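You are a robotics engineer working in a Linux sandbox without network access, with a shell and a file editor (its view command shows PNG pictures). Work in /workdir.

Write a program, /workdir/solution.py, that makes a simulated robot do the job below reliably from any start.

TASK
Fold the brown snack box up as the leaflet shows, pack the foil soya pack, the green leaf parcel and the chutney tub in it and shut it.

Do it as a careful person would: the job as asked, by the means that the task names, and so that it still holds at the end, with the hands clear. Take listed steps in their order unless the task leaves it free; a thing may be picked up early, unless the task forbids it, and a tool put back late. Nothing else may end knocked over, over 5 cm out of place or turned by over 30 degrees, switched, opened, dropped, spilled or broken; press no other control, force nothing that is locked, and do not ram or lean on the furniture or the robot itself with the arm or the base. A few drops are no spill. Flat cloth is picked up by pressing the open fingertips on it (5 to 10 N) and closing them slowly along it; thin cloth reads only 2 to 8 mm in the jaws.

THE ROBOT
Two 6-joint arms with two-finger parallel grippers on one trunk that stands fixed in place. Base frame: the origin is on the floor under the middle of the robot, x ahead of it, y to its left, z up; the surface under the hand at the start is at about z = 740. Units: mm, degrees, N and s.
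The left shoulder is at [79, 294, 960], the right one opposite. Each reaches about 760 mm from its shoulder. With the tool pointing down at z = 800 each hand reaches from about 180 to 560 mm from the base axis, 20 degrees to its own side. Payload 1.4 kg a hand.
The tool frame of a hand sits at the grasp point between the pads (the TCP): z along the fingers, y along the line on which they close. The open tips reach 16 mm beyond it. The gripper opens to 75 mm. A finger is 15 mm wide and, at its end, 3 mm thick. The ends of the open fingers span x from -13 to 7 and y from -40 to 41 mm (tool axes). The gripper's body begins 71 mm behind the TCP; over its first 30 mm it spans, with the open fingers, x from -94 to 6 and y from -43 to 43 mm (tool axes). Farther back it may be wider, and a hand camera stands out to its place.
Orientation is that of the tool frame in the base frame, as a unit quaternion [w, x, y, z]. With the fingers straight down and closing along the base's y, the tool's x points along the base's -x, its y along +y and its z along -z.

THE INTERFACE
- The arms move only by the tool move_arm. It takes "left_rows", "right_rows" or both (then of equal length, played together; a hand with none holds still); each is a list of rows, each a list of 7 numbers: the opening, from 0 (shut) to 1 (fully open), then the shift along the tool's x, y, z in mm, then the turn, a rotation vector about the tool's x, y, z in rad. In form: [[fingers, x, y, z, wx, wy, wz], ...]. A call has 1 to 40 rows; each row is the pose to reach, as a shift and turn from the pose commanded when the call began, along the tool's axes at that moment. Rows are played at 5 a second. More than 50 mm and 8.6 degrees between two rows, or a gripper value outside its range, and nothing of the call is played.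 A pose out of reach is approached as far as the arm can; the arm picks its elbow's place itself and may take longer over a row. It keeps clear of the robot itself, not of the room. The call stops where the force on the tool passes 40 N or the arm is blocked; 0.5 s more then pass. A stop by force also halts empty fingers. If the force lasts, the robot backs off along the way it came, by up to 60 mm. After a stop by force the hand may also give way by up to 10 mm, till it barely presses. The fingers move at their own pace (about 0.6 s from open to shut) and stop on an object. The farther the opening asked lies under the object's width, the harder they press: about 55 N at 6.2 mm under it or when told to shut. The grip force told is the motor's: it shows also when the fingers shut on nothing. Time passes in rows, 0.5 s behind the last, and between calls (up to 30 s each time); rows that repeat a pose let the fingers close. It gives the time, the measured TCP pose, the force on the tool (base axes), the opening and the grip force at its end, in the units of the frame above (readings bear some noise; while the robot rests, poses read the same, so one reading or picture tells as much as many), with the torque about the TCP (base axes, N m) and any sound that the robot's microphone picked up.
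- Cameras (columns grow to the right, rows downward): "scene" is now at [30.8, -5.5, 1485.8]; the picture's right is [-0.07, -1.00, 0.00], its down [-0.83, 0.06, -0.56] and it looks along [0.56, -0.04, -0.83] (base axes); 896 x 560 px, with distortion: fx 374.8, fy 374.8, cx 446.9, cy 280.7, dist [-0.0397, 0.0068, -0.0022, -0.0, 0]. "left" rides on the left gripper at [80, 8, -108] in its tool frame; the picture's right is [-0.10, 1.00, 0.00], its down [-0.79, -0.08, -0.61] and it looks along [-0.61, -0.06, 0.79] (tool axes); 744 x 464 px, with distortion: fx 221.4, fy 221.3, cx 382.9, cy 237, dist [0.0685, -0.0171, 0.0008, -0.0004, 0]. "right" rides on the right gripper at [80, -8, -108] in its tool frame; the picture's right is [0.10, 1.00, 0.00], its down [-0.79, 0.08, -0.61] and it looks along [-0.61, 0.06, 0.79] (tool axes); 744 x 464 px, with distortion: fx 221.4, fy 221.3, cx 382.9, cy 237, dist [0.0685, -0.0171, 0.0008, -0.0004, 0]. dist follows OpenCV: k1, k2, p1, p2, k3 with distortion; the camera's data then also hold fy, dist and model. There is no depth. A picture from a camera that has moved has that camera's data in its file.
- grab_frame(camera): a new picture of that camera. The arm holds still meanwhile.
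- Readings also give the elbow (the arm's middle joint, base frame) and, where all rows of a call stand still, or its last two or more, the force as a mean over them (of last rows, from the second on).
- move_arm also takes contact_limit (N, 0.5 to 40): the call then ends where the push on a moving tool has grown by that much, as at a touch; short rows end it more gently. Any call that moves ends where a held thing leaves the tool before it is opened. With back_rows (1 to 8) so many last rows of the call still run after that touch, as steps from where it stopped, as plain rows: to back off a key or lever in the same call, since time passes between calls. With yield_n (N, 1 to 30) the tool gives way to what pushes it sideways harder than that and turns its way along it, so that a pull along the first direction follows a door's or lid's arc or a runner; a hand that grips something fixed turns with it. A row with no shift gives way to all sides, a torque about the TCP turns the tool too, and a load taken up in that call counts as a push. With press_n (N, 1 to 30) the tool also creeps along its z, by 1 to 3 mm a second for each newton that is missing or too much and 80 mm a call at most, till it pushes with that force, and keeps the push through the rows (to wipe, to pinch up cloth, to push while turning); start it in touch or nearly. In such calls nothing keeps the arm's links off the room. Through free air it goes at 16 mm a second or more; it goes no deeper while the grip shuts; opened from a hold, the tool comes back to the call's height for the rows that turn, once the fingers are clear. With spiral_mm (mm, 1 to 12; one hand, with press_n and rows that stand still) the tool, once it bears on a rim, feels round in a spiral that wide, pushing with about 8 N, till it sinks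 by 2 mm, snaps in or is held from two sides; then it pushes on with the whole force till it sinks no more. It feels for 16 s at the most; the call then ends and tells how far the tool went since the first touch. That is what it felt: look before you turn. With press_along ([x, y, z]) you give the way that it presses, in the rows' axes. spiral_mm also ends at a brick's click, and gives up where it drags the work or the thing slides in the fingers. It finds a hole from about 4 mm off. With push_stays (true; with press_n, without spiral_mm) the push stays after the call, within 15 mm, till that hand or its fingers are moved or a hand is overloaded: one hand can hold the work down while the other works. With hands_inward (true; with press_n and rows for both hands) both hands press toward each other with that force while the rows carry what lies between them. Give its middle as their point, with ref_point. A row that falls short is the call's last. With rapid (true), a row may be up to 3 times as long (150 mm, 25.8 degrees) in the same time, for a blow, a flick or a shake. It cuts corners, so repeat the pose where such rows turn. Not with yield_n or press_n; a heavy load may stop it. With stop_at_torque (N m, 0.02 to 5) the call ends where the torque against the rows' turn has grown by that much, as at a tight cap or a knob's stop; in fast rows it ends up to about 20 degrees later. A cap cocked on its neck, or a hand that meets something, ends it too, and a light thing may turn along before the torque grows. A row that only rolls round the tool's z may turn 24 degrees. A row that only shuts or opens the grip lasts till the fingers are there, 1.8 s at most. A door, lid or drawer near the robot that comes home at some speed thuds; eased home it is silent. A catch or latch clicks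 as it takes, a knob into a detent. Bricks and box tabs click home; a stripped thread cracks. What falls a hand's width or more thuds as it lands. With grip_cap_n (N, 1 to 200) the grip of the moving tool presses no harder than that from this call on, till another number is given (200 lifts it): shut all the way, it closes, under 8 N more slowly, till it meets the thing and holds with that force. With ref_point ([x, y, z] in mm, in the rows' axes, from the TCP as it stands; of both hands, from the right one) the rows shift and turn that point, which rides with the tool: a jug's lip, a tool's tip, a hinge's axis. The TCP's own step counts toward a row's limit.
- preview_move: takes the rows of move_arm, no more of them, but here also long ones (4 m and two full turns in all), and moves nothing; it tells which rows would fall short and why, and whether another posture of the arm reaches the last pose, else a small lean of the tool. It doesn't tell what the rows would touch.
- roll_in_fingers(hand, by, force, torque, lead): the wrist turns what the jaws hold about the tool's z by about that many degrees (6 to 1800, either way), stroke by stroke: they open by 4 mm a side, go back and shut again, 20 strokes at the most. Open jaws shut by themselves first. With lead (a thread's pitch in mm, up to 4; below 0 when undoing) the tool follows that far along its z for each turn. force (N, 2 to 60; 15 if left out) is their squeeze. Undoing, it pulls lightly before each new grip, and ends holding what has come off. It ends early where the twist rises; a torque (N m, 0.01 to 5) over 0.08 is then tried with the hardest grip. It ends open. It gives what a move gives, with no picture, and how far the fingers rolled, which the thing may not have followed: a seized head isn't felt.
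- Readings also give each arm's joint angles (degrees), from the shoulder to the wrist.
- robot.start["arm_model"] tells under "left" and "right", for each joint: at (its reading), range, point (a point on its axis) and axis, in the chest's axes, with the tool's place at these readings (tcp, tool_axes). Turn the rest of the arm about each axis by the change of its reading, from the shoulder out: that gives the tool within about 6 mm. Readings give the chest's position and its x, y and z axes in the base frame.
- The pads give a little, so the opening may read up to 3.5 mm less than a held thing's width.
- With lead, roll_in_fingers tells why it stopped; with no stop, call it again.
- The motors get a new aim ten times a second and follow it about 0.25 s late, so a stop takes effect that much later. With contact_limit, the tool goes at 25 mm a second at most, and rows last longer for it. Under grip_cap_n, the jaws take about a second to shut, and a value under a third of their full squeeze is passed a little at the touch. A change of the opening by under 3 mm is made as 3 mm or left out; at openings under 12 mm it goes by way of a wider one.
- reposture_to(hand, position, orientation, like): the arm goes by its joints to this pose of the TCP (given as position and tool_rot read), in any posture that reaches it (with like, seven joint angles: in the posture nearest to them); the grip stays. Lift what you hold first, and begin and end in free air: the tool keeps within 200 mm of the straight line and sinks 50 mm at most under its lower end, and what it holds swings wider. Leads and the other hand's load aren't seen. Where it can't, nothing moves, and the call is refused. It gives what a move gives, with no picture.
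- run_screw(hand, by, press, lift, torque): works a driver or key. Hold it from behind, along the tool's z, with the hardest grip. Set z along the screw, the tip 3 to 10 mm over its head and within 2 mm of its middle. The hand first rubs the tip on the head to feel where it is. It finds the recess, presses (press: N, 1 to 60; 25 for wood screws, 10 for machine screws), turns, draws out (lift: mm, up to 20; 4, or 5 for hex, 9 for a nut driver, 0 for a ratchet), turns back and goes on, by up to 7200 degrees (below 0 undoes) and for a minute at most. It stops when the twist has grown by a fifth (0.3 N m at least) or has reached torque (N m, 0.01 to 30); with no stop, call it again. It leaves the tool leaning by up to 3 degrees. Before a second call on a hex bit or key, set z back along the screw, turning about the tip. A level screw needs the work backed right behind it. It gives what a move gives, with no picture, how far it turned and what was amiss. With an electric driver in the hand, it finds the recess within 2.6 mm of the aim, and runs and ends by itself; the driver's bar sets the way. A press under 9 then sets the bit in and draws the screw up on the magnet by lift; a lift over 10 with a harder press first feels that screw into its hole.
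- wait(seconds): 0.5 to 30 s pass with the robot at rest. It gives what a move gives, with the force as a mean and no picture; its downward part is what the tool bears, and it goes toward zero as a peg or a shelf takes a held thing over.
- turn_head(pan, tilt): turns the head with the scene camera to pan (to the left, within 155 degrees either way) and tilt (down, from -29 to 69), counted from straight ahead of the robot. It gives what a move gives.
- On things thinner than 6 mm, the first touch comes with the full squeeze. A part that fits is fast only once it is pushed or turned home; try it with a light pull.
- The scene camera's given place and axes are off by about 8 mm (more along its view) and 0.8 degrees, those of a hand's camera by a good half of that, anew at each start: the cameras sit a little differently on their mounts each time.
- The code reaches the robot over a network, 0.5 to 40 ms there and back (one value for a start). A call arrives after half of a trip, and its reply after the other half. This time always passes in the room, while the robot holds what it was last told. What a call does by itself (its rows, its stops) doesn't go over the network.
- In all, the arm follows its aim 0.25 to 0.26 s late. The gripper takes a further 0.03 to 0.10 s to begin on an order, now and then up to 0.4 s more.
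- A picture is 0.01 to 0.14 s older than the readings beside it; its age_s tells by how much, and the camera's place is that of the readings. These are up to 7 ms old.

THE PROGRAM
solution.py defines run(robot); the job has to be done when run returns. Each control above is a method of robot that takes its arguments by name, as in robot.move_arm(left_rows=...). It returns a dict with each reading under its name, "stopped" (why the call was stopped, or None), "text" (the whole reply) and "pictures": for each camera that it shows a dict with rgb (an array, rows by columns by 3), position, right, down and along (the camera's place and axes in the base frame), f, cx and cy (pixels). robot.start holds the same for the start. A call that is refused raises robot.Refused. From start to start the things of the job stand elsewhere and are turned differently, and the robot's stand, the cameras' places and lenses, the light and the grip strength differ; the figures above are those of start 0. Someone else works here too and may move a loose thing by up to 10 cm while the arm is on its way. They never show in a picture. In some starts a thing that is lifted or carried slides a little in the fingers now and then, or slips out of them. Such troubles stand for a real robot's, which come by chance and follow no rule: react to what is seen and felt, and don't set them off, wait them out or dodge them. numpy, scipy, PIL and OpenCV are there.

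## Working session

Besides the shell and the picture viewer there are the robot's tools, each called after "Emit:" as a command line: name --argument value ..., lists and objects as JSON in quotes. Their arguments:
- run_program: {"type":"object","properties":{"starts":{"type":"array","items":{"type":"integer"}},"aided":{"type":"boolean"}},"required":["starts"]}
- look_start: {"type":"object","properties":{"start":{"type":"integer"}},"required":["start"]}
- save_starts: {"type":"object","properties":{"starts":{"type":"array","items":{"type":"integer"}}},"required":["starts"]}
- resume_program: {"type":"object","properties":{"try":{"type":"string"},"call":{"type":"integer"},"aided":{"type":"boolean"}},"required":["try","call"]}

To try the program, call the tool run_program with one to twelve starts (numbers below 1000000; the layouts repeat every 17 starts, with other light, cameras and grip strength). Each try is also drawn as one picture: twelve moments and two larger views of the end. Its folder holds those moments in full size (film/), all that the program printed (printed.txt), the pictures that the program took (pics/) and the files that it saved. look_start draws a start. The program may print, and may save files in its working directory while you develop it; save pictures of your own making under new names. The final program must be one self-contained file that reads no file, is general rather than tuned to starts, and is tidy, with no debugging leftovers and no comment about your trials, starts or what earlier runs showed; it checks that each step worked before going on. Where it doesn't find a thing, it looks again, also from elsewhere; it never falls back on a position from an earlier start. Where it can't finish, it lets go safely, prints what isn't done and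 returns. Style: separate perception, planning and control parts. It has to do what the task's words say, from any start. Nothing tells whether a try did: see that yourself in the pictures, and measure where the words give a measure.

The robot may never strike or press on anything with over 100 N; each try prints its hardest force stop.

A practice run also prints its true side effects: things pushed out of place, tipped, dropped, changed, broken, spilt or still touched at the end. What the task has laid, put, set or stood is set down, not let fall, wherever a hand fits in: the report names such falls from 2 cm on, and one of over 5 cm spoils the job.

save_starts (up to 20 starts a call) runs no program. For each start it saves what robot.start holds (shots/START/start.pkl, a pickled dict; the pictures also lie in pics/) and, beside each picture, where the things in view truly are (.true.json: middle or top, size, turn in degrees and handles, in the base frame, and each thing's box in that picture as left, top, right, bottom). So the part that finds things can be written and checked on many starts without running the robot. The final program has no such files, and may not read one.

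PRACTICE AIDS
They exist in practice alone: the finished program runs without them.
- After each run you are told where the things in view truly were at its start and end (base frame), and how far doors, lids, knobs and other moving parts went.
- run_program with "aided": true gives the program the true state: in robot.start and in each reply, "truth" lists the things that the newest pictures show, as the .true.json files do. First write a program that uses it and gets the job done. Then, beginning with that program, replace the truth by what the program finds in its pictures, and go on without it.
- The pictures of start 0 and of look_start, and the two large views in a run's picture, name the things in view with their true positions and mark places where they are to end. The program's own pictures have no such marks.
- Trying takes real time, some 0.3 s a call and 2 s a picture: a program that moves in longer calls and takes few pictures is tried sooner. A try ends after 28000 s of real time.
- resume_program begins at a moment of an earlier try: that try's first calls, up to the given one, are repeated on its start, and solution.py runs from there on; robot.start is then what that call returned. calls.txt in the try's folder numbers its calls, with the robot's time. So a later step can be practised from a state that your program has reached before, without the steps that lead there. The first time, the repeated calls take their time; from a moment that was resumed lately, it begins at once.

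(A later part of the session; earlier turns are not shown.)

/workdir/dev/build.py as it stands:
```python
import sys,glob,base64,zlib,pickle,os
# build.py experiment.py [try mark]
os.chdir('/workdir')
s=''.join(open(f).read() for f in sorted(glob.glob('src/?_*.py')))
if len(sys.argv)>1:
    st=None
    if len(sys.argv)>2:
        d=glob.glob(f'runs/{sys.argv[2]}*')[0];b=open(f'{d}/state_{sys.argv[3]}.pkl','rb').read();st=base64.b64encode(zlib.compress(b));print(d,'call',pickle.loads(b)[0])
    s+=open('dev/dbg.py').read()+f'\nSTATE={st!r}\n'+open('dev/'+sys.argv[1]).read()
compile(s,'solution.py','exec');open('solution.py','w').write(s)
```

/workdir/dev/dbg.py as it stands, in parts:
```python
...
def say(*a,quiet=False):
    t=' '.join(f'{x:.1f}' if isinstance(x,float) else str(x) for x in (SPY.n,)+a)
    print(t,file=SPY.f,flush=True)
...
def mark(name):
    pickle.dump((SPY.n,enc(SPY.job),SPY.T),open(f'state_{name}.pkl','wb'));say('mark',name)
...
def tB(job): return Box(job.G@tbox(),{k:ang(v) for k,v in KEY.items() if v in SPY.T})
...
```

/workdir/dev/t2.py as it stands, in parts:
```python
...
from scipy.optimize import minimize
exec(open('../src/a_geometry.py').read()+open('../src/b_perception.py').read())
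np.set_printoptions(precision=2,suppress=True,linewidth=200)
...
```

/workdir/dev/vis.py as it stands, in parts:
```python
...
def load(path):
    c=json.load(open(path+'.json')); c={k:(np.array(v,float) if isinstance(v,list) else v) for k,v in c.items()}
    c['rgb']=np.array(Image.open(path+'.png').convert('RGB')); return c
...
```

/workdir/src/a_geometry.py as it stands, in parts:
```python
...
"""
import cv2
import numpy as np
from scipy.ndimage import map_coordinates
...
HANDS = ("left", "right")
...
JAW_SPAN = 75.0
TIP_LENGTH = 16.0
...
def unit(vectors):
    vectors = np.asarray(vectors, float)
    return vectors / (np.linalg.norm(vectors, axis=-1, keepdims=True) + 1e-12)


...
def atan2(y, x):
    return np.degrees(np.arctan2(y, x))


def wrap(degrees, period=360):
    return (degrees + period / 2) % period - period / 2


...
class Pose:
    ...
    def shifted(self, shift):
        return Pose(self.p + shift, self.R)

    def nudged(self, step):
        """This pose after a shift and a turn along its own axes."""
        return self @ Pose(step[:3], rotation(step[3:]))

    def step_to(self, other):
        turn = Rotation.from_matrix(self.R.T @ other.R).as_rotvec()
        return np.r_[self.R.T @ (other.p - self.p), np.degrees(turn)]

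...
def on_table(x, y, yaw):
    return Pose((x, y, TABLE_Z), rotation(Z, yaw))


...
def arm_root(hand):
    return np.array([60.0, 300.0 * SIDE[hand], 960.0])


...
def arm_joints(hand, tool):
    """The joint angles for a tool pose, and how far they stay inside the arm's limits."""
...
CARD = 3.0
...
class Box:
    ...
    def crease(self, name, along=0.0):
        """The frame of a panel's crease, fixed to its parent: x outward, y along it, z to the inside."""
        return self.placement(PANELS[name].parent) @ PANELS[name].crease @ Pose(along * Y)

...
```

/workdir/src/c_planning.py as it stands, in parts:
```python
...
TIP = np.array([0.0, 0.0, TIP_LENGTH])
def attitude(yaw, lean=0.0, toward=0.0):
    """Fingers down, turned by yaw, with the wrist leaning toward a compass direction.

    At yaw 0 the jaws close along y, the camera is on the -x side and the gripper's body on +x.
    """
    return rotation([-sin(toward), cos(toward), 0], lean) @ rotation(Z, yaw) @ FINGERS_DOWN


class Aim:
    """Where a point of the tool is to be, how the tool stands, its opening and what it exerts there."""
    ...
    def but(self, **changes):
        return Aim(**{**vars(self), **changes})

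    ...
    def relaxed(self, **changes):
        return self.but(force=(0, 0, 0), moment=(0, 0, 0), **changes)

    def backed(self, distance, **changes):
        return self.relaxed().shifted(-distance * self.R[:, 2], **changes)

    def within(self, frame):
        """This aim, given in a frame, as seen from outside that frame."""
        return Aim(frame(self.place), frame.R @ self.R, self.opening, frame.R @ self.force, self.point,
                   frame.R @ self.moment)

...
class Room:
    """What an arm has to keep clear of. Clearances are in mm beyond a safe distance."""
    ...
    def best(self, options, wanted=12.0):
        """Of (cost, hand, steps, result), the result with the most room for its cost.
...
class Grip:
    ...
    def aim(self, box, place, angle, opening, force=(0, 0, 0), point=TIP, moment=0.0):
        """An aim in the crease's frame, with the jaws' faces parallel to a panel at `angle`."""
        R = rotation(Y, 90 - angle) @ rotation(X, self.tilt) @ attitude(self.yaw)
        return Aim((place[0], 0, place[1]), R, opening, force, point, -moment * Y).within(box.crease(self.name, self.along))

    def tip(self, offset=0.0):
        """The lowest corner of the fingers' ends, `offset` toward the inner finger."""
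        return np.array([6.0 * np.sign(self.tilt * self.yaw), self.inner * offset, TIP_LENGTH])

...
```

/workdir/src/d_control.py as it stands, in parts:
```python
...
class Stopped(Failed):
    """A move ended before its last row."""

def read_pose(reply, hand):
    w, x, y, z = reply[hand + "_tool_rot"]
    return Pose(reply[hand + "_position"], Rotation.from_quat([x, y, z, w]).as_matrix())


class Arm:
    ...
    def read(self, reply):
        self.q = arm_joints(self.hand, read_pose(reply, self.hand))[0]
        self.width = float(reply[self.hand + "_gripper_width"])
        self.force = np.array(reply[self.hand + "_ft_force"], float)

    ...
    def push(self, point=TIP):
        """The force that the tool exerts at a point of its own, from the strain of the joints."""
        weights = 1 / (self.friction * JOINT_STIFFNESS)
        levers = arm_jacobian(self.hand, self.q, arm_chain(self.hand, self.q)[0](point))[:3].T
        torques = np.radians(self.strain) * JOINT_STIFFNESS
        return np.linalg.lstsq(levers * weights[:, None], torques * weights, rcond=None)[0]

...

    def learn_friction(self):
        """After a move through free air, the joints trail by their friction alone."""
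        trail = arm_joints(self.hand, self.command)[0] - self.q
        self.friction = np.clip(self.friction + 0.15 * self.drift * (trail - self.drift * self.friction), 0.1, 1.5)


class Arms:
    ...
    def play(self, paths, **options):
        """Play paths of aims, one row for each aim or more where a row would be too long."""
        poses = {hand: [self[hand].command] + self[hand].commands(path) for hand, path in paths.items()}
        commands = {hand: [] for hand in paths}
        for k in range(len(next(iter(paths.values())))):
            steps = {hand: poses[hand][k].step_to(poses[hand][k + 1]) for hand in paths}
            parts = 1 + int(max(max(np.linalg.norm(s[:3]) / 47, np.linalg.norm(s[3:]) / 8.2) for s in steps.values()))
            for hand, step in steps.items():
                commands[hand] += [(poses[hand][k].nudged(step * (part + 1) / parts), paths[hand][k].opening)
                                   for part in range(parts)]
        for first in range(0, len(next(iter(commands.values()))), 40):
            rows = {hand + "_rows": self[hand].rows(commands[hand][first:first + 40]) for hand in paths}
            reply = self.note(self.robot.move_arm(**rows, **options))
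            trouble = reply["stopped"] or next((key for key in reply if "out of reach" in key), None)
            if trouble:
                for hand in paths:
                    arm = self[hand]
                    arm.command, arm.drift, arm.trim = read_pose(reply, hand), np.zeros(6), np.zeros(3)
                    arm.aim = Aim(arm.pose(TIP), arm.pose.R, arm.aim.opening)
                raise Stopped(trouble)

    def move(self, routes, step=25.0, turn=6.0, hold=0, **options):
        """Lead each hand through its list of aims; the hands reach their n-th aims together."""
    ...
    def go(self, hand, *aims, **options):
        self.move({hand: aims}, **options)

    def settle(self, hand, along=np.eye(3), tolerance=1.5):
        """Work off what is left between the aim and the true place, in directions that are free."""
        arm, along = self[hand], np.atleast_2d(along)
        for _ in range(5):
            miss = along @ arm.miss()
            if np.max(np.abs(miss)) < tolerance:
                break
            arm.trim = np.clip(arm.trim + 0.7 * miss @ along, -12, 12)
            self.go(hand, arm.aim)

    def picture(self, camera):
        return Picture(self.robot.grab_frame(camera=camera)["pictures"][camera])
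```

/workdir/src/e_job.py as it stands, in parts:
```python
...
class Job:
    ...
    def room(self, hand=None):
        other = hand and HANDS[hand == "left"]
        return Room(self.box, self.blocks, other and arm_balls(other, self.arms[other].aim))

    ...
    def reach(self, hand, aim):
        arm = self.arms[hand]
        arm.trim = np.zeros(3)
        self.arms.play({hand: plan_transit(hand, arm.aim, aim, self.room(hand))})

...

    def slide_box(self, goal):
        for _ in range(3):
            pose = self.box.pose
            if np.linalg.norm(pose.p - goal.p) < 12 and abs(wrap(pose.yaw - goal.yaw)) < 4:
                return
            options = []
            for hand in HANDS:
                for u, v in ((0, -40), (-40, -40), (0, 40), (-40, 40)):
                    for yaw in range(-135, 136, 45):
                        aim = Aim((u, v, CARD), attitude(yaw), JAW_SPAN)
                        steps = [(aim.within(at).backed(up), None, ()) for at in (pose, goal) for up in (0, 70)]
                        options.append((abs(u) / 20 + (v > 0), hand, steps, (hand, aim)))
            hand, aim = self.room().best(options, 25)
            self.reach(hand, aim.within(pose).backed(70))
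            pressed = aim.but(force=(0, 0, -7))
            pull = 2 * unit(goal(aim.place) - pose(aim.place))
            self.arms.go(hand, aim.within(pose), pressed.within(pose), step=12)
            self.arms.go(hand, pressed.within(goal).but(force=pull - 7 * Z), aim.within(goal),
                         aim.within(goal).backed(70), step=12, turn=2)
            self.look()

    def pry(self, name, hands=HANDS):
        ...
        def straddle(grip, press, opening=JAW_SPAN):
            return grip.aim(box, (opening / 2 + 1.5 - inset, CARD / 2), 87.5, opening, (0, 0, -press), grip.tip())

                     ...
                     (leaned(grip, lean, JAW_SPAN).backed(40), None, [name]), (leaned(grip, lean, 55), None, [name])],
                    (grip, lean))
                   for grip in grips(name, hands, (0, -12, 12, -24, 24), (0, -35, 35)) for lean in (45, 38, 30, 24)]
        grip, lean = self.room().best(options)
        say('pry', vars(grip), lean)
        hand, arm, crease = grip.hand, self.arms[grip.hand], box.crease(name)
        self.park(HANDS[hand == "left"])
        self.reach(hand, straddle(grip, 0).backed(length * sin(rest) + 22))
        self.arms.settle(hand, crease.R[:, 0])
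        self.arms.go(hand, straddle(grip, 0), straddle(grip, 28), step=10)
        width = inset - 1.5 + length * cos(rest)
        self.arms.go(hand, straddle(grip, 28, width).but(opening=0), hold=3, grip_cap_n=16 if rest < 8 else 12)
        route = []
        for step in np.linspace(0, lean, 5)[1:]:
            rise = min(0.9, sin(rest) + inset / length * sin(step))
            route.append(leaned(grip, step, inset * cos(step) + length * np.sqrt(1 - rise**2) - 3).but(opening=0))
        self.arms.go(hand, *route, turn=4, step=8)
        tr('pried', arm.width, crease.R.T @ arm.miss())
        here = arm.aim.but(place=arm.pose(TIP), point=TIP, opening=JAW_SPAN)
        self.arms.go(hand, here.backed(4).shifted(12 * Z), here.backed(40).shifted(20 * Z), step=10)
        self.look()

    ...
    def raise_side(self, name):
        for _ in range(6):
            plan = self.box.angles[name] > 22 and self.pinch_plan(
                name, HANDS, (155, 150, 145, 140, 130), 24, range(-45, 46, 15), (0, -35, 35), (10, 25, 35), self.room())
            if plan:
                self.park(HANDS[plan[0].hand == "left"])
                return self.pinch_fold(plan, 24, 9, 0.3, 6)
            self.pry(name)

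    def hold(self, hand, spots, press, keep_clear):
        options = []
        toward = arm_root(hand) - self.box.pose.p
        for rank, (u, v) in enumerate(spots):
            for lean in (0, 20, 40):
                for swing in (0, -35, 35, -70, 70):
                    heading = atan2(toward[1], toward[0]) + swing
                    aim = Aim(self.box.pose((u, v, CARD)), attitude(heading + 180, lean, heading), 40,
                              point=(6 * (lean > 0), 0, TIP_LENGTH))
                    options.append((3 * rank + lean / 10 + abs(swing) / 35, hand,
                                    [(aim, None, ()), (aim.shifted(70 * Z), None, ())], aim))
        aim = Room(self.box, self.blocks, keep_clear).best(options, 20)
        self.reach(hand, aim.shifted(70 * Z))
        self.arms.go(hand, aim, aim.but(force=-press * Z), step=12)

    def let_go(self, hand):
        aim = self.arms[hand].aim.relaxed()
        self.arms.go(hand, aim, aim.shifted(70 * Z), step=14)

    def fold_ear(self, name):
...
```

View /workdir/pics/m0.png

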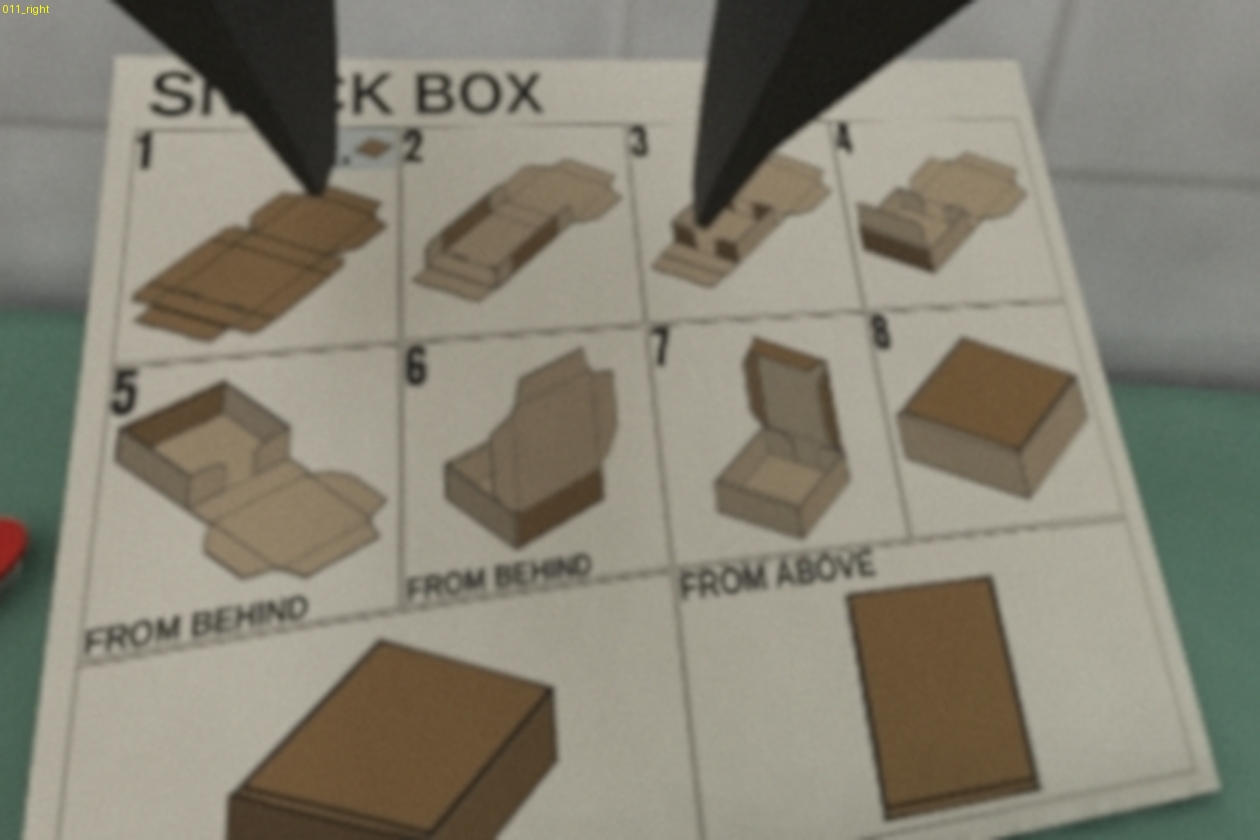

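```bash
cd /workdir; python - <<'E'
import re
s=open('src/e_job.py').read()
a=s.index("    def slide_box"); b=s.index("    def pry")
s=s[:a]+'''    def pressing(self, hand, spots, poses, room):
        """The best way to press the blank down at one of these spots, as an aim for each of its poses."""
        options = []
        for rank, (u, v) in enumerate(spots):
            toward = arm_root(hand) - poses[0]((u, v, 0))
            for lean in (0, 20, 40):
                for swing in (0, -35, 35, -70, 70):
                    heading = atan2(toward[1], toward[0]) + swing
                    aims = [Aim(pose((u, v, CARD)), attitude(heading + 180, lean, heading), 20,
                                point=(6 * (lean > 0), 0, TIP_LENGTH)) for pose in poses]
                    options.append((3 * rank + lean / 10 + abs(swing) / 35, hand,
                                    [(aim.shifted(up * Z), None, ()) for aim in aims for up in (0, 70)], aims))
        return room.best(options, 20)

    def slide_box(self, goal):
        for _ in range(3):
            pose = self.box.pose
            if np.linalg.norm(pose.p - goal.p) < 12 and abs(wrap(pose.yaw - goal.yaw)) < 4:
                return
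            poses = [pose.nudged(share * pose.step_to(goal)) for share in np.linspace(0, 1, 4)]
            routes = {}
            for hand, spots in (("left", [(0, 175), (0, 120)]), ("right", [(0, -230), (0, -170)])):
                aims = self.pressing(hand, spots, poses, self.room())
                self.reach(hand, aims[0].shifted(70 * Z))
                pulls = [aim.but(force=2 * unit(aim.place - before.place) - 7 * Z) for before, aim in zip(aims, aims[1:])]
                routes[hand] = [aims[0], aims[0].but(force=-7 * Z), *pulls, aims[-1], aims[-1].shifted(70 * Z)]
            self.arms.move(routes, step=12)
            self.look()

'''+s[b:]
s=s.replace('''        here = arm.aim.but(place=arm.pose(TIP), point=TIP, opening=JAW_SPAN)
        self.arms.go(hand, here.backed(4).shifted(12 * Z), here.backed(40).shifted(20 * Z), step=10)
''','''        eased = arm.aim.but(place=arm.pose(grip.tip(arm.width / 2 + 1.5)), point=grip.tip(arm.width / 2 + 1.5), force=-7 * Z)
        free = eased.relaxed(point=grip.tip(JAW_SPAN / 2 + 1.5), opening=JAW_SPAN)
        self.arms.go(hand, eased, free.shifted(4 * Z), free.backed(40).shifted(15 * Z), step=14)
''')
open('src/e_job.py','w').write(s)
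E
cat > dev/x6.py <<'E'
Job.look=true_look
def experiment(job):
    A=job.arms
    job.slide_box(on_table(405,-40,-20));mark('slid')
    job.raise_side('right side');mark('rs')
    job.raise_side('left side');mark('ls')
    for n in('left front ear','right front ear','left back ear','right back ear'): job.fold_ear(n)
    mark('ears')
E
cd dev; python build.py x6.py 021 cal
```

```text
runs/021_start6 call 46
```

Emit:
resume_program --try "021_start6" --call 46 --aided true

```text
start 6: the program ran to its end; ended at 181 s after 49 calls; force stops 0; side effects: none; picture: runs/022_start6/film.png
truly, at the start (base frame, mm): brown snack box middle [414.0, -35.0, 741.0], turned 146.0 degrees; foil soya pack middle [343.0, 250.0, 750.0], turned 120.0 degrees; brown snack box inside top [413.0, -37.0, 743.0], turned 146.0 degrees; green leaf parcel middle [519.0, 263.0, 750.0], turned 127.0 degrees; chutney tub middle [639.0, 199.0, 750.0], turned -158.0 degrees; brown snack box right back ear middle [254.0, -69.0, 741.0], turned to 0.0 degrees (shut 90.0, open 0.0); brown snack box right side middle [321.0, 29.0, 741.0], turned to 0.0 degrees (shut 90.0, open 0.0); brown snack box back wall middle [347.0, -133.0, 741.0], turned to -0.0 degrees (shut 90.0, open 0.0); brown snack box right lid wing middle [197.0, -171.0, 741.0], turned to 0.0 degrees (shut 90.0, open 0.0); brown snack box right front ear middle [387.0, 126.0, 741.0], turned to -0.0 degrees (shut 90.0, open 0.0); brown snack box lid middle [284.0, -226.0, 741.0], turned to -0.0 degrees (shut 90.0, open 0.0); brown snack box left back ear middle [441.0, -196.0, 741.0], turned to 0.0 degrees (shut 90.0, open 0.0); brown snack box front wall middle [481.0, 62.0, 741.0], turned to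 -0.0 degrees (shut 90.0, open 0.0); brown snack box left side middle [507.0, -99.0, 741.0], turned to -0.0 degrees (shut 90.0, open 0.0); brown snack box left lid wing middle [366.0, -287.0, 741.0], turned to 0.0 degrees (shut 90.0, open 0.0); brown snack box wall top middle [498.0, 87.0, 741.0], turned to -0.0 degrees (shut 90.0, open 0.0)
truly, at the end (base frame, mm): brown snack box middle [399.0, -29.0, 742.0], turned 156.0 degrees; foil soya pack middle [343.0, 250.0, 750.0], turned 120.0 degrees; brown snack box inside top [399.0, -30.0, 743.0], turned 156.0 degrees; green leaf parcel middle [519.0, 263.0, 750.0], turned 127.0 degrees; chutney tub middle [639.0, 199.0, 750.0], turned -158.0 degrees; brown snack box left side middle [502.0, -74.0, 750.0], turned to 17.6 degrees (shut 90.0, open 0.0); brown snack box left front ear middle [549.0, 34.0, 750.0], turned to 0.1 degrees (shut 90.0, open 0.0); brown snack box left back ear middle [454.0, -181.0, 750.0], turned to 0.0 degrees (shut 90.0, open 0.0); brown snack box front wall middle [447.0, 79.0, 742.0], turned to 0.1 degrees (shut 90.0, open 0.0); brown snack box back wall middle [351.0, -137.0, 741.0], turned to -0.0 degrees (shut 90.0, open 0.0); brown snack box wall top middle [459.0, 107.0, 742.0], turned to -0.0 degrees (shut 90.0, open 0.0); brown snack box right side middle [318.0, 7.0, 768.0], turned to 86.0 degrees (shut 90.0, open 0.0); brown snack box inner wall middle [471.0, 134.0, 742.0], turned to 0.0 degrees (shut 90.0, open 0.0); brown snack box right front ear middle [361.0, 116.0, 768.0], turned to -10.2 degrees (shut 90.0, open 0.0); brown snack box right back ear middle [266.0, -98.0, 768.0], turned to -10.4 degrees (shut 90.0, open 0.0); brown snack box left lid wing middle [398.0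, -285.0, 742.0], turned to 0.0 degrees (shut 90.0, open 0.0)
truly, parts that move: brown snack box right back ear turns from 90 (shut) to 0 (open) degrees: 0 at the start, -26 to 0 on the way, -10.4 at the end; brown snack box right side turns from 90 (shut) to 0 (open) degrees: 0 at the start, 0 to 147.4 on the way, 86 at the end; brown snack box back wall turns from 90 (shut) to 0 (open) degrees: -0 at the start, -0 to -0 on the way, -0 at the end; brown snack box right lid wing turns from 90 (shut) to 0 (open) degrees: 0 at the start, 0 to 0 on the way, 0 at the end; brown snack box right front ear turns from 90 (shut) to 0 (open) degrees: -0 at the start, -25.7 to -0 on the way, -10.2 at the end; brown snack box lid turns from 90 (shut) to 0 (open) degrees: -0 at the start, -0 to -0 on the way, -0 at the end; brown snack box left back ear turns from 90 (shut) to 0 (open) degrees: 0 at the start, 0 to 0 on the way, 0 at the end; brown snack box front wall turns from 90 (shut) to 0 (open) degrees: -0 at the start, -0 to 0.2 on the way, 0.1 at the end
```

```bash
bash /workdir/dev/L
```

```text
/workdir/runs/022_start6
52 look ([406.0, -44.0, 742.0], -29.0, 0) 
58 look ([403.0, -48.0, 742.0], -26.0, 0) 
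64 look ([403.0, -50.0, 742.0], -25.0, 0) 
64 mark slid
64 pry {'hand': 'right', 'name': 'right side', 'yaw': -90, 'tilt': -12, 'along': 0, 'inner': np.int64(-1), 'cost': 2.0} 38
71 pried 48.6 [-14.   -0.2   4.2] ([401.0, -49.0, 741.0], -24.0, 0) RS=42
74 look ([401.0, -49.0, 742.0], -24.0, 0) RS=18
74 pry {'hand': 'right', 'name': 'right side', 'yaw': -90, 'tilt': -12, 'along': 0, 'inner': np.int64(-1), 'cost': 2.0} 38
78 pried 47.8 [-15.9  -7.    3. ] ([398.0, -48.0, 741.0], -24.0, 0) RS=62
81 look ([398.0, -48.0, 742.0], -24.0, 0) RS=30
81 pinch {'hand': 'right', 'name': 'right side', 'yaw': -90, 'tilt': -30, 'along': 0, 'inner': np.int64(-1), 'cost': 5.0} 65.1 155
84 gripped 3.4 ([430.0, -58.0, 741.0], -27.0, 0) RS=50
85 peak [-14.1  -5.3 -18.4] [-0.9 -0.5 12.9] ([397.0, -40.0, 741.0], -22.0, 0) RS=142 RFE=-9 RBE=-9
90 look ([397.0, -28.0, 742.0], -23.0, 0) RS=86 RFE=-10 RBE=-10
90 mark rs
90 pry {'hand': 'right', 'name': 'left side', 'yaw': 90, 'tilt': 12, 'along': 0, 'inner': np.int64(1), 'cost': 2.0} 45
94 pried 48.6 [-7.1 -4.3  8.4] ([397.0, -28.0, 741.0], -24.0, 0) RS=86 LS=46 RFE=-10 RBE=-10
95 ! stopped stopped in row 5 (right hand): the held thing left the tool; the commanded pose is now the measured one
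95 ! stopped in row 5 (right hand) the held thing left the tool; the commanded pose is now the measured one
95 Stopped('stopped in row 5 (right hand): the held thing left the tool; the commanded pose is now the measured one') ["experiment:job.raise_side('left side');mark('ls')", 'raise_side:self.pry(name)', 'pry:self.arms.go(hand, eased, free.shifted(4 * Z), free.backed(4', 'go:self.move({hand: aims}, **options)', 'move:self.play({hand: path[1:] + path[-1:] * hold for hand, path ']
95 end ([399.0, -29.0, 742.0], -24.0, 0) RS=86 LS=18 RFE=-10 RBE=-10
```

```bash
cd /workdir; python - <<'E'
s=open('src/e_job.py').read()
s=s.replace('''        self.arms.go(hand, eased, free.shifted(4 * Z), free.backed(40).shifted(15 * Z), step=14)
''','''        with suppress(Slipped):
            self.arms.go(hand, eased, step=14)
        self.arms.go(hand, free.shifted(4 * Z), free.backed(40).shifted(15 * Z), step=14)
''')
s=s.replace('''        self.arms.go(hand, *route, turn=4, step=8)
''','''        with suppress(Slipped):
            self.arms.go(hand, *route, turn=4, step=8)
''')
s=s.replace("(10, 25, 35), self.room())","(8, 20), self.room())")
s=s.replace('''                routes[hand] = [aims[0], aims[0].but(force=-7 * Z), *pulls, aims[-1], aims[-1].shifted(70 * Z)]
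            self.arms.move(routes, step=12)
''','''                routes[hand] = [aims[0], aims[0].but(force=-7 * Z), *pulls]
            self.arms.move(routes, step=12)
            say([self.arms[h].miss() for h in HANDS])
            self.arms.settle(*HANDS, along=[X, Y], tolerance=4, limit=30)
            say([(self.arms[h].miss(),self.arms[h].trim) for h in HANDS])
            self.let_go(*HANDS)
''').replace("force=2 * unit(aim.place","force=2.8 * unit(aim.place")
s=s.replace('''    def let_go(self, hand):
        aim = self.arms[hand].aim.relaxed()
        self.arms.go(hand, aim, aim.shifted(70 * Z), step=14)
''','''    def let_go(self, *hands):
        here = {hand: self.arms[hand].unloaded() for hand in hands}
        self.arms.move({hand: [aim, aim.shifted(70 * Z)] for hand, aim in here.items()}, step=14)
''')
s=s.replace("self.arms.settle(hand, crease.R[:, 0])","self.arms.settle(hand, along=crease.R[:, 0])")
a=s.index("    def hold("); b=s.index("    def let_go")
s=s[:a]+'''    def hold(self, hand, spots, press, keep_clear):
        aim, = self.pressing(hand, spots, [self.box.pose], Room(self.box, self.blocks, keep_clear))
        self.reach(hand, aim.shifted(70 * Z))
        self.arms.go(hand, aim, aim.but(force=-press * Z), step=12)

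'''+s[b:]
open('src/e_job.py','w').write(s)
s=open('src/a_geometry.py').read()
s=s.replace('import cv2\n','from contextlib import suppress\n\nimport cv2\n')
open('src/a_geometry.py','w').write(s)
s=open('src/d_control.py').read()
s=s.replace('''def read_pose''','''class Slipped(Stopped):
    """A move ended because what was held left the fingers."""


def read_pose''',1)
s=s.replace("raise Stopped(trouble)",'raise (Slipped if "left the tool" in trouble else Stopped)(trouble)')
a=s.index("    def settle("); b=s.index("    def picture")
s=s[:a]+'''    def settle(self, *hands, along=np.eye(3), tolerance=1.5, limit=12):
        """Work off what is left between the aims and the true places, in directions that are free."""
        along = np.atleast_2d(along)
        for _ in range(5):
            misses = {hand: along @ self[hand].miss() for hand in hands}
            if np.max(np.abs(list(misses.values()))) < tolerance:
                break
            for hand, miss in misses.items():
                self[hand].trim = np.clip(self[hand].trim + 0.7 * miss @ along, -limit, limit)
            self.play({hand: [self[hand].aim] for hand in hands})

'''+s[b:]
s=s.replace('''    def learn_friction''','''    def unloaded(self):
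        """The aim that leaves the tool where it is, exerting nothing."""
        self.aim, self.trim = self.aim.shifted(self.trim), np.zeros(3)
        return self.aim.relaxed(place=self.pose(self.aim.point), R=self.pose.R)

    def learn_friction''')
open('src/d_control.py','w').write(s)
E
cd dev; python build.py x6.py 021 cal
```

```text
runs/021_start6 call 46
```

Emit:
resume_program --try "021_start6" --call 46 --aided true

```text
start 6: the program ran to its end; ended at 232 s after 77 calls; force stops 0; side effects: none; picture: runs/023_start6/film.png
truly, at the start (base frame, mm): brown snack box middle [414.0, -35.0, 741.0], turned 146.0 degrees; foil soya pack middle [343.0, 250.0, 750.0], turned 120.0 degrees; brown snack box inside top [413.0, -37.0, 743.0], turned 146.0 degrees; green leaf parcel middle [519.0, 263.0, 750.0], turned 127.0 degrees; chutney tub middle [639.0, 199.0, 750.0], turned -158.0 degrees; brown snack box right back ear middle [254.0, -69.0, 741.0], turned to 0.0 degrees (shut 90.0, open 0.0); brown snack box right side middle [321.0, 29.0, 741.0], turned to 0.0 degrees (shut 90.0, open 0.0); brown snack box back wall middle [347.0, -133.0, 741.0], turned to -0.0 degrees (shut 90.0, open 0.0); brown snack box right lid wing middle [197.0, -171.0, 741.0], turned to 0.0 degrees (shut 90.0, open 0.0); brown snack box right front ear middle [387.0, 126.0, 741.0], turned to -0.0 degrees (shut 90.0, open 0.0); brown snack box lid middle [284.0, -226.0, 741.0], turned to -0.0 degrees (shut 90.0, open 0.0); brown snack box left back ear middle [441.0, -196.0, 741.0], turned to 0.0 degrees (shut 90.0, open 0.0); brown snack box front wall middle [481.0, 62.0, 741.0], turned to -0.0 degrees (shut 90.0, open 0.0); brown snack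 box left side middle [507.0, -99.0, 741.0], turned to -0.0 degrees (shut 90.0, open 0.0); brown snack box left lid wing middle [366.0, -287.0, 741.0], turned to 0.0 degrees (shut 90.0, open 0.0); brown snack box wall top middle [498.0, 87.0, 741.0], turned to -0.0 degrees (shut 90.0, open 0.0)
truly, at the end (base frame, mm): brown snack box middle [399.0, -41.0, 742.0], turned 158.0 degrees; foil soya pack middle [343.0, 250.0, 750.0], turned 120.0 degrees; brown snack box inside top [398.0, -42.0, 743.0], turned 158.0 degrees; green leaf parcel middle [519.0, 263.0, 750.0], turned 127.0 degrees; chutney tub middle [639.0, 199.0, 750.0], turned -158.0 degrees; brown snack box left back ear middle [439.0, -184.0, 768.0], turned to -1.0 degrees (shut 90.0, open 0.0); brown snack box left side middle [483.0, -75.0, 768.0], turned to 80.2 degrees (shut 90.0, open 0.0); brown snack box back wall middle [354.0, -150.0, 742.0], turned to -0.0 degrees (shut 90.0, open 0.0); brown snack box left lid wing middle [405.0, -297.0, 742.0], turned to 0.0 degrees (shut 90.0, open 0.0); brown snack box lid middle [312.0, -255.0, 741.0], turned to 0.0 degrees (shut 90.0, open 0.0); brown snack box right back ear middle [265.0, -111.0, 767.0], turned to -18.6 degrees (shut 90.0, open 0.0); brown snack box right side middle [317.0, -7.0, 768.0], turned to 86.1 degrees (shut 90.0, open 0.0); brown snack box left front ear middle [528.0, 34.0, 768.0], turned to -1.0 degrees (shut 90.0, open 0.0); brown snack box front wall middle [443.0, 69.0, 742.0], turned to -0.0 degrees (shut 90.0, open 0.0); brown snack box right lid wing middle [215.0, -219.0, 742.0], turned to 0.0 degrees (shut 90.0, open 0.0); brown snack box lid flap middle [271.0, -355.0, 742.0], turned to 0.0 degrees (shut 90.0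, open 0.0)
truly, parts that move: brown snack box right back ear turns from 90 (shut) to 0 (open) degrees: 0 at the start, -40.8 to 0 on the way, -18.6 at the end; brown snack box right side turns from 90 (shut) to 0 (open) degrees: 0 at the start, 0 to 151.4 on the way, 86.1 at the end; brown snack box back wall turns from 90 (shut) to 0 (open) degrees: -0 at the start, -0.1 to 0.6 on the way, -0 at the end; brown snack box right lid wing turns from 90 (shut) to 0 (open) degrees: 0 at the start, 0 to 0 on the way, 0 at the end; brown snack box right front ear turns from 90 (shut) to 0 (open) degrees: -0 at the start, -40.4 to -0 on the way, -18.2 at the end; brown snack box lid turns from 90 (shut) to 0 (open) degrees: -0 at the start, -0.1 to 0.1 on the way, 0 at the end; brown snack box left back ear turns from 90 (shut) to 0 (open) degrees: 0 at the start, -9.9 to 0.1 on the way, -1 at the end; brown snack box front wall turns from 90 (shut) to 0 (open) degrees: -0 at the start, -0 to 0.2 on the way, -0 at the end
```

```bash
bash /workdir/dev/L
```

```text
/workdir/runs/023_start6
49 [array([-7.2,  2.5, -0.6]), array([-1.7, -0.5,  1.3])]
50 [(array([-3.9,  1.7, -0.9]), array([-5. ,  1.7,  0. ])), (array([-2.1,  0. ,  1.4]), array([-1.2, -0.4,  0. ]))]
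54 look ([402.0, -42.0, 742.0], -28.0, 0) 
57 [array([-6.7,  2.3, -1.6]), array([1.4, 0.5, 1.4])]
59 [(array([-3.4,  2. , -1.5]), array([-9.1,  3.2,  0. ])), (array([0.4, 0.8, 1.3]), array([1.4, 0.8, 0. ]))]
63 look ([400.0, -48.0, 742.0], -24.0, 0) 
63 mark slid
63 pry {'hand': 'right', 'name': 'right side', 'yaw': -90, 'tilt': -12, 'along': 0, 'inner': np.int64(-1), 'cost': 2.0} 38
69 pried 49.1 [-14.3  -2.7   4.1] ([397.0, -47.0, 741.0], -24.0, 0) RS=42
70 ! stopped stopped in row 5 (right hand): the held thing left the tool; the commanded pose is now the measured one
70 ! stopped in row 5 (right hand) the held thing left the tool; the commanded pose is now the measured one
73 look ([397.0, -47.0, 742.0], -24.0, 0) RS=15
73 pry {'hand': 'right', 'name': 'right side', 'yaw': -90, 'tilt': -12, 'along': 0, 'inner': np.int64(-1), 'cost': 2.0} 38
77 pried 48.4 [-14.7  -6.7   3.2] ([395.0, -46.0, 741.0], -24.0, 0) RS=59
81 look ([395.0, -46.0, 742.0], -24.0, 0) RS=28
81 pry {'hand': 'right', 'name': 'right side', 'yaw': -90, 'tilt': -12, 'along': 0, 'inner': np.int64(-1), 'cost': 2.0} 38
85 pried 19.0 [ 5.3 -4.8 10.4] ([392.0, -45.0, 741.0], -24.0, 0) RS=118
89 look ([397.0, -48.0, 742.0], -24.0, 0) RS=67
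89 pinch {'hand': 'right', 'name': 'right side', 'yaw': -90, 'tilt': -30, 'along': 0, 'inner': np.int64(-1), 'cost': 5.0} 74.8 155
92 gripped 2.3 ([400.0, -48.0, 742.0], -24.0, 0) RS=74
93 peak [-6.5 -4.6 -4.1] [-2.9  2.4 11.2] ([400.0, -49.0, 741.0], -23.0, 0) RS=145 RFE=-16 RBE=-16
98 look ([397.0, -50.0, 742.0], -24.0, 0) RS=86 RFE=-18 RBE=-19
98 mark rs
98 pry {'hand': 'right', 'name': 'left side', 'yaw': 90, 'tilt': 12, 'along': 0, 'inner': np.int64(1), 'cost': 2.0} 45
102 pried 48.4 [-5.9 -3.4 10.5] ([396.0, -50.0, 741.0], -24.0, 0) RS=86 LS=46 RFE=-18 RBE=-19
106 look ([396.0, -49.0, 742.0], -24.0, 0) RS=86 LS=18 RFE=-18 RBE=-19
106 pry {'hand': 'right', 'name': 'left side', 'yaw': 90, 'tilt': 12, 'along': 0, 'inner': np.int64(1), 'cost': 2.0} 45
110 pried 46.5 [-6.6 -1.7  8.6] ([393.0, -49.0, 741.0], -24.0, 0) RS=86 LS=68 RFE=-18 RBE=-19
114 look ([392.0, -47.0, 742.0], -23.0, 0) RS=86 LS=35 RFE=-18 RBE=-19
114 pinch {'hand': 'right', 'name': 'left side', 'yaw': 90, 'tilt': 45, 'along': -35, 'inner': np.int64(1), 'cost': 9.25} 55.3 140
117 gripped 2.1 ([377.0, -40.0, 742.0], -22.0, 0) RS=86 LS=52 RFE=-18? RBE=-19
118 peak [  6.2 -11.8  -3.1] [-4.4 -1.2 13.1] ([391.0, -37.0, 741.0], -21.0, 0) RS=86 LS=140 RFE=-18 LFE=-3 RBE=-19 LBE=-3
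123 look ([399.0, -41.0, 742.0], -22.0, 0) RS=86 LS=80 RFE=-18? LFE=-1 RBE=-19 LBE=-1
123 mark ls
123 TypeError("'NoneType' object is not subscriptable") ["experiment:for n in('left front ear','right front ear','left back ear',", 'fold_ear:for angle in np.linspace(*plan[1:], 6) for up in (0, 55)])']
123 end ([399.0, -41.0, 742.0], -22.0, 0) RS=86 LS=80 RFE=-18? LFE=-1 RBE=-19 LBE=-1
```

```bash
cd /workdir; cat > dev/x7.py <<'E'
Job.look=true_look
def experiment(job):
    A=job.arms
    h='right'
    sgn=1
    for press,step,lean,op in((7,8,0,20),(7,30,0,20),(3,30,0,20),(15,30,0,20),(7,30,20,20),(7,30,-20,20),(7,30,0,75)):
        job.box=tB(job)
        p=job.box.pose((0,-30,CARD))
        aim=Aim(p,attitude(210,lean,30),op,point=(0,0,16))
        if arm_joints(h,aim.tool)[1]<5: aim=Aim(p,attitude(30,lean,210),op,point=(0,0,16))
        job.reach(h,aim.shifted(30*Z))
        A.go(h,aim,aim.but(force=-press*Z),step=12)
        t0=A[h].pose(TIP);b0=tB(job).pose.p
        d=sgn*np.array([0,-60,0.]);sgn=-sgn
        A.go(h,aim.shifted(d,force=-press*Z+0.3*press*unit(d)),step=step)
        say(press,step,lean,op,'tip',A[h].pose(TIP)-t0,'box',tB(job).pose.p-b0,A[h].push())
        a=A[h].unloaded();A.go(h,a,a.shifted(30*Z))
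E
cd dev; python build.py x7.py 021 cal
```

```text
runs/021_start6 call 46
```

Emit:
resume_program --try "021_start6" --call 46 --aided true

```text
start 6: the program ran to its end; ended at 99 s after 10 calls; force stops 1, the hardest at 40 N; side effects: snack box is still touched; picture: runs/024_start6/film.png
truly, at the start (base frame, mm): brown snack box middle [414.0, -35.0, 741.0], turned 146.0 degrees; foil soya pack middle [343.0, 250.0, 750.0], turned 120.0 degrees; brown snack box inside top [413.0, -37.0, 743.0], turned 146.0 degrees; green leaf parcel middle [519.0, 263.0, 750.0], turned 127.0 degrees; chutney tub middle [639.0, 199.0, 750.0], turned -158.0 degrees; brown snack box right back ear middle [254.0, -69.0, 741.0], turned to 0.0 degrees (shut 90.0, open 0.0); brown snack box right side middle [321.0, 29.0, 741.0], turned to 0.0 degrees (shut 90.0, open 0.0); brown snack box back wall middle [347.0, -133.0, 741.0], turned to -0.0 degrees (shut 90.0, open 0.0); brown snack box right lid wing middle [197.0, -171.0, 741.0], turned to 0.0 degrees (shut 90.0, open 0.0); brown snack box right front ear middle [387.0, 126.0, 741.0], turned to -0.0 degrees (shut 90.0, open 0.0); brown snack box lid middle [284.0, -226.0, 741.0], turned to -0.0 degrees (shut 90.0, open 0.0); brown snack box left back ear middle [441.0, -196.0, 741.0], turned to 0.0 degrees (shut 90.0, open 0.0); brown snack box front wall middle [481.0, 62.0, 741.0], turned to -0.0 degrees (shut 90.0, open 0.0); brown snack box left side middle [507.0, -99.0, 741.0], turned to -0.0 degrees (shut 90.0, open 0.0); brown snack box left lid wing middle [366.0, -287.0, 741.0], turned to 0.0 degrees (shut 90.0, open 0.0); brown snack box wall top middle [498.0, 87.0, 741.0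], turned to -0.0 degrees (shut 90.0, open 0.0)
truly, at the end (base frame, mm): brown snack box middle [416.0, -43.0, 741.0], turned 145.0 degrees; foil soya pack middle [343.0, 250.0, 750.0], turned 120.0 degrees; brown snack box inside top [415.0, -44.0, 743.0], turned 145.0 degrees; green leaf parcel middle [519.0, 263.0, 750.0], turned 127.0 degrees; chutney tub middle [639.0, 199.0, 750.0], turned -158.0 degrees; brown snack box back wall middle [348.0, -140.0, 742.0], turned to 0.0 degrees (shut 90.0, open 0.0); brown snack box right side middle [323.0, 21.0, 742.0], turned to 0.0 degrees (shut 90.0, open 0.0); brown snack box left side middle [509.0, -107.0, 742.0], turned to 0.0 degrees (shut 90.0, open 0.0); brown snack box right back ear middle [256.0, -75.0, 742.0], turned to 0.0 degrees (shut 90.0, open 0.0); brown snack box left back ear middle [442.0, -204.0, 742.0], turned to 0.0 degrees (shut 90.0, open 0.0); brown snack box front wall middle [483.0, 54.0, 742.0], turned to 0.0 degrees (shut 90.0, open 0.0); brown snack box wall top middle [500.0, 79.0, 742.0], turned to 0.0 degrees (shut 90.0, open 0.0); brown snack box right front ear middle [390.0, 118.0, 742.0], turned to 0.0 degrees (shut 90.0, open 0.0); brown snack box left front ear middle [576.0, -11.0, 742.0], turned to 0.0 degrees (shut 90.0, open 0.0); brown snack box lid middle [284.0, -233.0, 742.0], turned to -0.0 degrees (shut 90.0, open 0.0); brown snack box inner wall middle [517.0, 103.0, 742.0], turned to 0.0 degrees (shut 90.0, open 0.0)
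truly, parts that move: brown snack box right back ear turns from 90 (shut) to 0 (open) degrees: 0 at the start, 0 to 0 on the way, 0 at the end; brown snack box right side turns from 90 (shut) to 0 (open) degrees: 0 at the start, 0 to 0 on the way, 0 at the end; brown snack box back wall turns from 90 (shut) to 0 (open) degrees: -0 at the start, -0 to -0 on the way, 0 at the end; brown snack box right lid wing turns from 90 (shut) to 0 (open) degrees: 0 at the start, 0 to 0 on the way, 0 at the end; brown snack box right front ear turns from 90 (shut) to 0 (open) degrees: -0 at the start, -0 to -0 on the way, 0 at the end; brown snack box lid turns from 90 (shut) to 0 (open) degrees: -0 at the start, -0 to -0 on the way, -0 at the end; brown snack box left back ear turns from 90 (shut) to 0 (open) degrees: 0 at the start, 0 to 0 on the way, 0 at the end; brown snack box front wall turns from 90 (shut) to 0 (open) degrees: -0 at the start, -0 to -0 on the way, 0 at the end
```

```bash
bash /workdir/dev/L
```

```text
/workdir/runs/024_start6
49 7 8 0 20 tip [  5.7 -53.6   0.2] box [  2.7 -38.    0. ] [ 0.6 -2.1 -3.7]
53 7 30 0 20 tip [-2.2 50.7  0.6] box [-0.5 29.   0. ] [ 0.2  2.6 -5.8]
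56 ! stopped stopped in row 4 (right hand): the force on the tool passed its limit at 40 N (the readings are from after the stop); the commanded pose is now the measured one
56 ! stops so far 1, the hardest at 40 N
56 ! stopped in row 4 (right hand) the force on the tool passed its limit at 40 N (the readings are from after the stop); the commanded pose is now the measured one
56 Stopped('stopped in row 4 (right hand): the force on the tool passed its limit at 40 N (the readings are from after the stop); the commanded pose is now the measured one') ['experiment:A.go(h,aim,aim.but(force=-press*Z),step=12)', 'go:self.move({hand: aims}, **options)', 'move:self.play({hand: path[1:] + path[-1:] * hold for hand, path ', 'play:raise (Slipped if "left the tool" in trouble else Stopped)(t']
56 end ([416.0, -43.0, 741.0], -35.0, 0) 
```

```bash
cd /workdir; cat > dev/lg.py <<'E'
import sys,pickle,glob
d=glob.glob(f'/workdir/runs/{sys.argv[1]}*')[0]; h=sys.argv[2]; a,b=int(sys.argv[3]),int(sys.argv[4])
for n,k,r in pickle.load(open(d+'/log.pkl','rb')):
    if a<=n<=b and h+'_position' in r: print(n,k[:4],r['t'],r[h+'_position'],r[h+'_ft_force'],r[h+'_gripper_width'],r[h+'_grip_force'],r[h+'_joint angles'])
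E
python dev/lg.py 024 right 0 100; tail -12 runs/024*/calls.txt | cut -c1-250
```

```text
47 move 86.5 [393.5, -51.3, 794.7] [-4.5, -2.3, 1.3] 20.3 0.1 [35.5, 48.1, 0.0, 78.9, 50.2, 88.4, 5.5]
48 move 88.0 [388.5, -51.8, 758.9] [-1.6, -0.2, 8.2] 20.3 0.0 [35.8, 51.6, 0.0, 81.5, 44.8, 88.3, 5.8]
49 move 90.4 [394.2, -108.3, 758.9] [2.8, 5.1, 7.3] 20.0 0.2 [29.2, 45.5, 0.0, 93.0, 38.3, 88.3, -1.0]
50 move 91.7 [392.1, -107.4, 789.4] [1.0, 0.3, -2.2] 20.3 0.1 [29.3, 42.0, 0.0, 91.3, 43.8, 87.8, -0.9]
51 move 92.6 [394.7, -92.0, 792.7] [-2.3, -3.1, 0.1] 20.3 0.0 [31.3, 44.1, 0.0, 86.7, 46.8, 89.0, 0.9]
52 move 94.1 [392.8, -91.5, 758.5] [-1.5, -1.4, 8.9] 20.3 0.0 [31.6, 47.9, 0.0, 88.8, 41.2, 89.2, 1.4]
53 move 95.2 [391.3, -37.8, 759.6] [-4.8, -5.7, 5.2] 20.0 0.1 [37.5, 55.2, 0.0, 74.5, 49.7, 89.8, 7.1]
54 move 96.6 [389.5, -42.8, 788.6] [-0.7, 0.4, -1.8] 20.3 0.1 [37.3, 52.3, 0.0, 73.1, 55.0, 90.1, 6.7]
55 move 97.7 [392.5, -60.9, 786.9] [3.6, 2.8, -0.9] 20.3 0.2 [34.7, 48.5, 0.0, 80.2, 49.6, 88.7, 4.8]
56 move 99.2 [393.0, -59.8, 760.5] [-0.3, 0.1, 1.1] 20.3 0.1 [34.8, 50.8, 0.0, 82.5, 44.2, 88.8, 4.5]
45 77.5 s grab_frame
46 82.8 s move_arm
47 86.5 s move_arm
48 88.0 s move_arm
49 90.4 s move_arm
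50 91.7 s move_arm
51 92.6 s move_arm
52 94.1 s move_arm
53 95.2 s move_arm
54 96.6 s move_arm
55 97.7 s move_arm
56 99.2 s move_arm
```

```bash
cd /workdir; python - <<'E'
s=open('src/c_planning.py').read()
s=s.replace('''    def within(self, frame):''','''    def landing(self):
        """The aims that set the tool down gently and then put this aim's load on."""
        return [self.relaxed().shifted(height * Z) for height in (8, 4, 1.5, 0)] + [self]

    def within(self, frame):''')
open('src/c_planning.py','w').write(s)
s=open('src/e_job.py').read()
s=s.replace("[aims[0], aims[0].but(force=-7 * Z), *pulls]","[*aims[0].but(force=-7 * Z).landing(), *pulls]")
s=s.replace("self.arms.go(hand, straddle(grip, 0), straddle(grip, 28), step=10)","self.arms.go(hand, *straddle(grip, 28).landing(), step=14)")
s=s.replace("self.arms.go(hand, aim, aim.but(force=-press * Z), step=12)","self.arms.go(hand, *aim.but(force=-press * Z).landing(), step=16)")
open('src/e_job.py','w').write(s)
s=open('dev/x7.py').read()
s=s.replace("A.go(h,aim,aim.but(force=-press*Z),step=12)","A.go(h,*aim.but(force=-press*Z).landing(),step=14)").replace("(7,8,0,20),(7,30,0,20),(3,30,0,20),(15,30,0,20),(7,30,20,20),(7,30,-20,20),(7,30,0,75)","(7,3,0,20),(3,10,0,20),(15,10,0,20),(7,10,20,20),(7,10,-20,20),(7,10,0,75),(7,10,0,0)")
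open('dev/x7.py','w').write(s)
E
cd dev; python build.py x7.py 021 cal
```

```text
runs/021_start6 call 46
```

Emit:
resume_program --try "021_start6" --call 46 --aided true

```text
start 6: the program ran to its end; ended at 137 s after 28 calls; force stops 0; side effects: none; picture: runs/025_start6/film.png
truly, at the start (base frame, mm): brown snack box middle [414.0, -35.0, 741.0], turned 146.0 degrees; foil soya pack middle [343.0, 250.0, 750.0], turned 120.0 degrees; brown snack box inside top [413.0, -37.0, 743.0], turned 146.0 degrees; green leaf parcel middle [519.0, 263.0, 750.0], turned 127.0 degrees; chutney tub middle [639.0, 199.0, 750.0], turned -158.0 degrees; brown snack box right back ear middle [254.0, -69.0, 741.0], turned to 0.0 degrees (shut 90.0, open 0.0); brown snack box right side middle [321.0, 29.0, 741.0], turned to 0.0 degrees (shut 90.0, open 0.0); brown snack box back wall middle [347.0, -133.0, 741.0], turned to -0.0 degrees (shut 90.0, open 0.0); brown snack box right lid wing middle [197.0, -171.0, 741.0], turned to 0.0 degrees (shut 90.0, open 0.0); brown snack box right front ear middle [387.0, 126.0, 741.0], turned to -0.0 degrees (shut 90.0, open 0.0); brown snack box lid middle [284.0, -226.0, 741.0], turned to -0.0 degrees (shut 90.0, open 0.0); brown snack box left back ear middle [441.0, -196.0, 741.0], turned to 0.0 degrees (shut 90.0, open 0.0); brown snack box front wall middle [481.0, 62.0, 741.0], turned to -0.0 degrees (shut 90.0, open 0.0); brown snack box left side middle [507.0, -99.0, 741.0], turned to -0.0 degrees (shut 90.0, open 0.0); brown snack box left lid wing middle [366.0, -287.0, 741.0], turned to 0.0 degrees (shut 90.0, open 0.0); brown snack box wall top middle [498.0, 87.0, 741.0], turned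 to -0.0 degrees (shut 90.0, open 0.0)
truly, at the end (base frame, mm): brown snack box middle [421.0, -109.0, 742.0], turned 142.0 degrees; foil soya pack middle [343.0, 250.0, 750.0], turned 120.0 degrees; brown snack box inside top [420.0, -111.0, 743.0], turned 142.0 degrees; green leaf parcel middle [519.0, 263.0, 750.0], turned 127.0 degrees; chutney tub middle [639.0, 199.0, 750.0], turned -158.0 degrees; brown snack box back wall middle [348.0, -203.0, 742.0], turned to 0.0 degrees (shut 90.0, open 0.0); brown snack box left side middle [510.0, -179.0, 742.0], turned to 0.0 degrees (shut 90.0, open 0.0); brown snack box left back ear middle [438.0, -272.0, 742.0], turned to 0.0 degrees (shut 90.0, open 0.0); brown snack box right side middle [331.0, -40.0, 742.0], turned to 0.0 degrees (shut 90.0, open 0.0); brown snack box right back ear middle [259.0, -133.0, 742.0], turned to 0.0 degrees (shut 90.0, open 0.0); brown snack box front wall middle [493.0, -16.0, 742.0], turned to 0.0 degrees (shut 90.0, open 0.0); brown snack box lid middle [279.0, -292.0, 742.0], turned to -0.0 degrees (shut 90.0, open 0.0); brown snack box left front ear middle [582.0, -86.0, 742.0], turned to 0.0 degrees (shut 90.0, open 0.0); brown snack box wall top middle [511.0, 8.0, 742.0], turned to -0.0 degrees (shut 90.0, open 0.0); brown snack box right front ear middle [403.0, 53.0, 742.0], turned to 0.0 degrees (shut 90.0, open 0.0); brown snack box left lid wing middle [358.0, -358.0, 742.0], turned to 0.0 degrees (shut 90.0, open 0.0)
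truly, parts that move: brown snack box right back ear turns from 90 (shut) to 0 (open) degrees: 0 at the start, 0 to 0 on the way, 0 at the end; brown snack box right side turns from 90 (shut) to 0 (open) degrees: 0 at the start, 0 to 0 on the way, 0 at the end; brown snack box back wall turns from 90 (shut) to 0 (open) degrees: -0 at the start, -0 to -0 on the way, 0 at the end; brown snack box right lid wing turns from 90 (shut) to 0 (open) degrees: 0 at the start, 0 to 0 on the way, 0 at the end; brown snack box right front ear turns from 90 (shut) to 0 (open) degrees: -0 at the start, -0 to -0 on the way, 0 at the end; brown snack box lid turns from 90 (shut) to 0 (open) degrees: -0 at the start, -0 to -0 on the way, -0 at the end; brown snack box left back ear turns from 90 (shut) to 0 (open) degrees: 0 at the start, 0 to 0 on the way, 0 at the end; brown snack box front wall turns from 90 (shut) to 0 (open) degrees: -0 at the start, -0 to 0.1 on the way, 0 at the end
```

```bash
bash /workdir/dev/L
```

```text
/workdir/runs/025_start6
49 7 3 0 20 tip [  5.7 -56.6   0.1] box [  2.7 -42.    0. ] [ 0.5 -1.9 -3.8]
53 3 10 0 20 tip [ 0.3 55.4  0.5] box [ 0.7 19.   0. ] [-0.4  0.7 -2.4]
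57 15 10 0 20 tip [  5.6 -48.7   0.2] box [  3.7 -37.9   0. ] [  0.5  -5.  -11.3]
61 7 10 20 20 tip [-3.9 39.8  0.7] box [-0.5 27.   0. ] [ 0.6  4.3 -8.9]
65 7 10 -20 20 tip [  4.7 -48.7   0.1] box [  2.6 -36.    0. ] [ 0.4 -3.1 -5.4]
69 7 10 0 75 tip [-3.9 52.8  0.4] box [-2.6 35.   0. ] [ 0.1  2.2 -5.8]
73 7 10 0 0 tip [  3.2 -54.7   0.5] box [  1.6 -36.    0. ] [ 0.6 -2.5 -3.6]
74 end ([421.0, -109.0, 742.0], -38.0, 0) 
```

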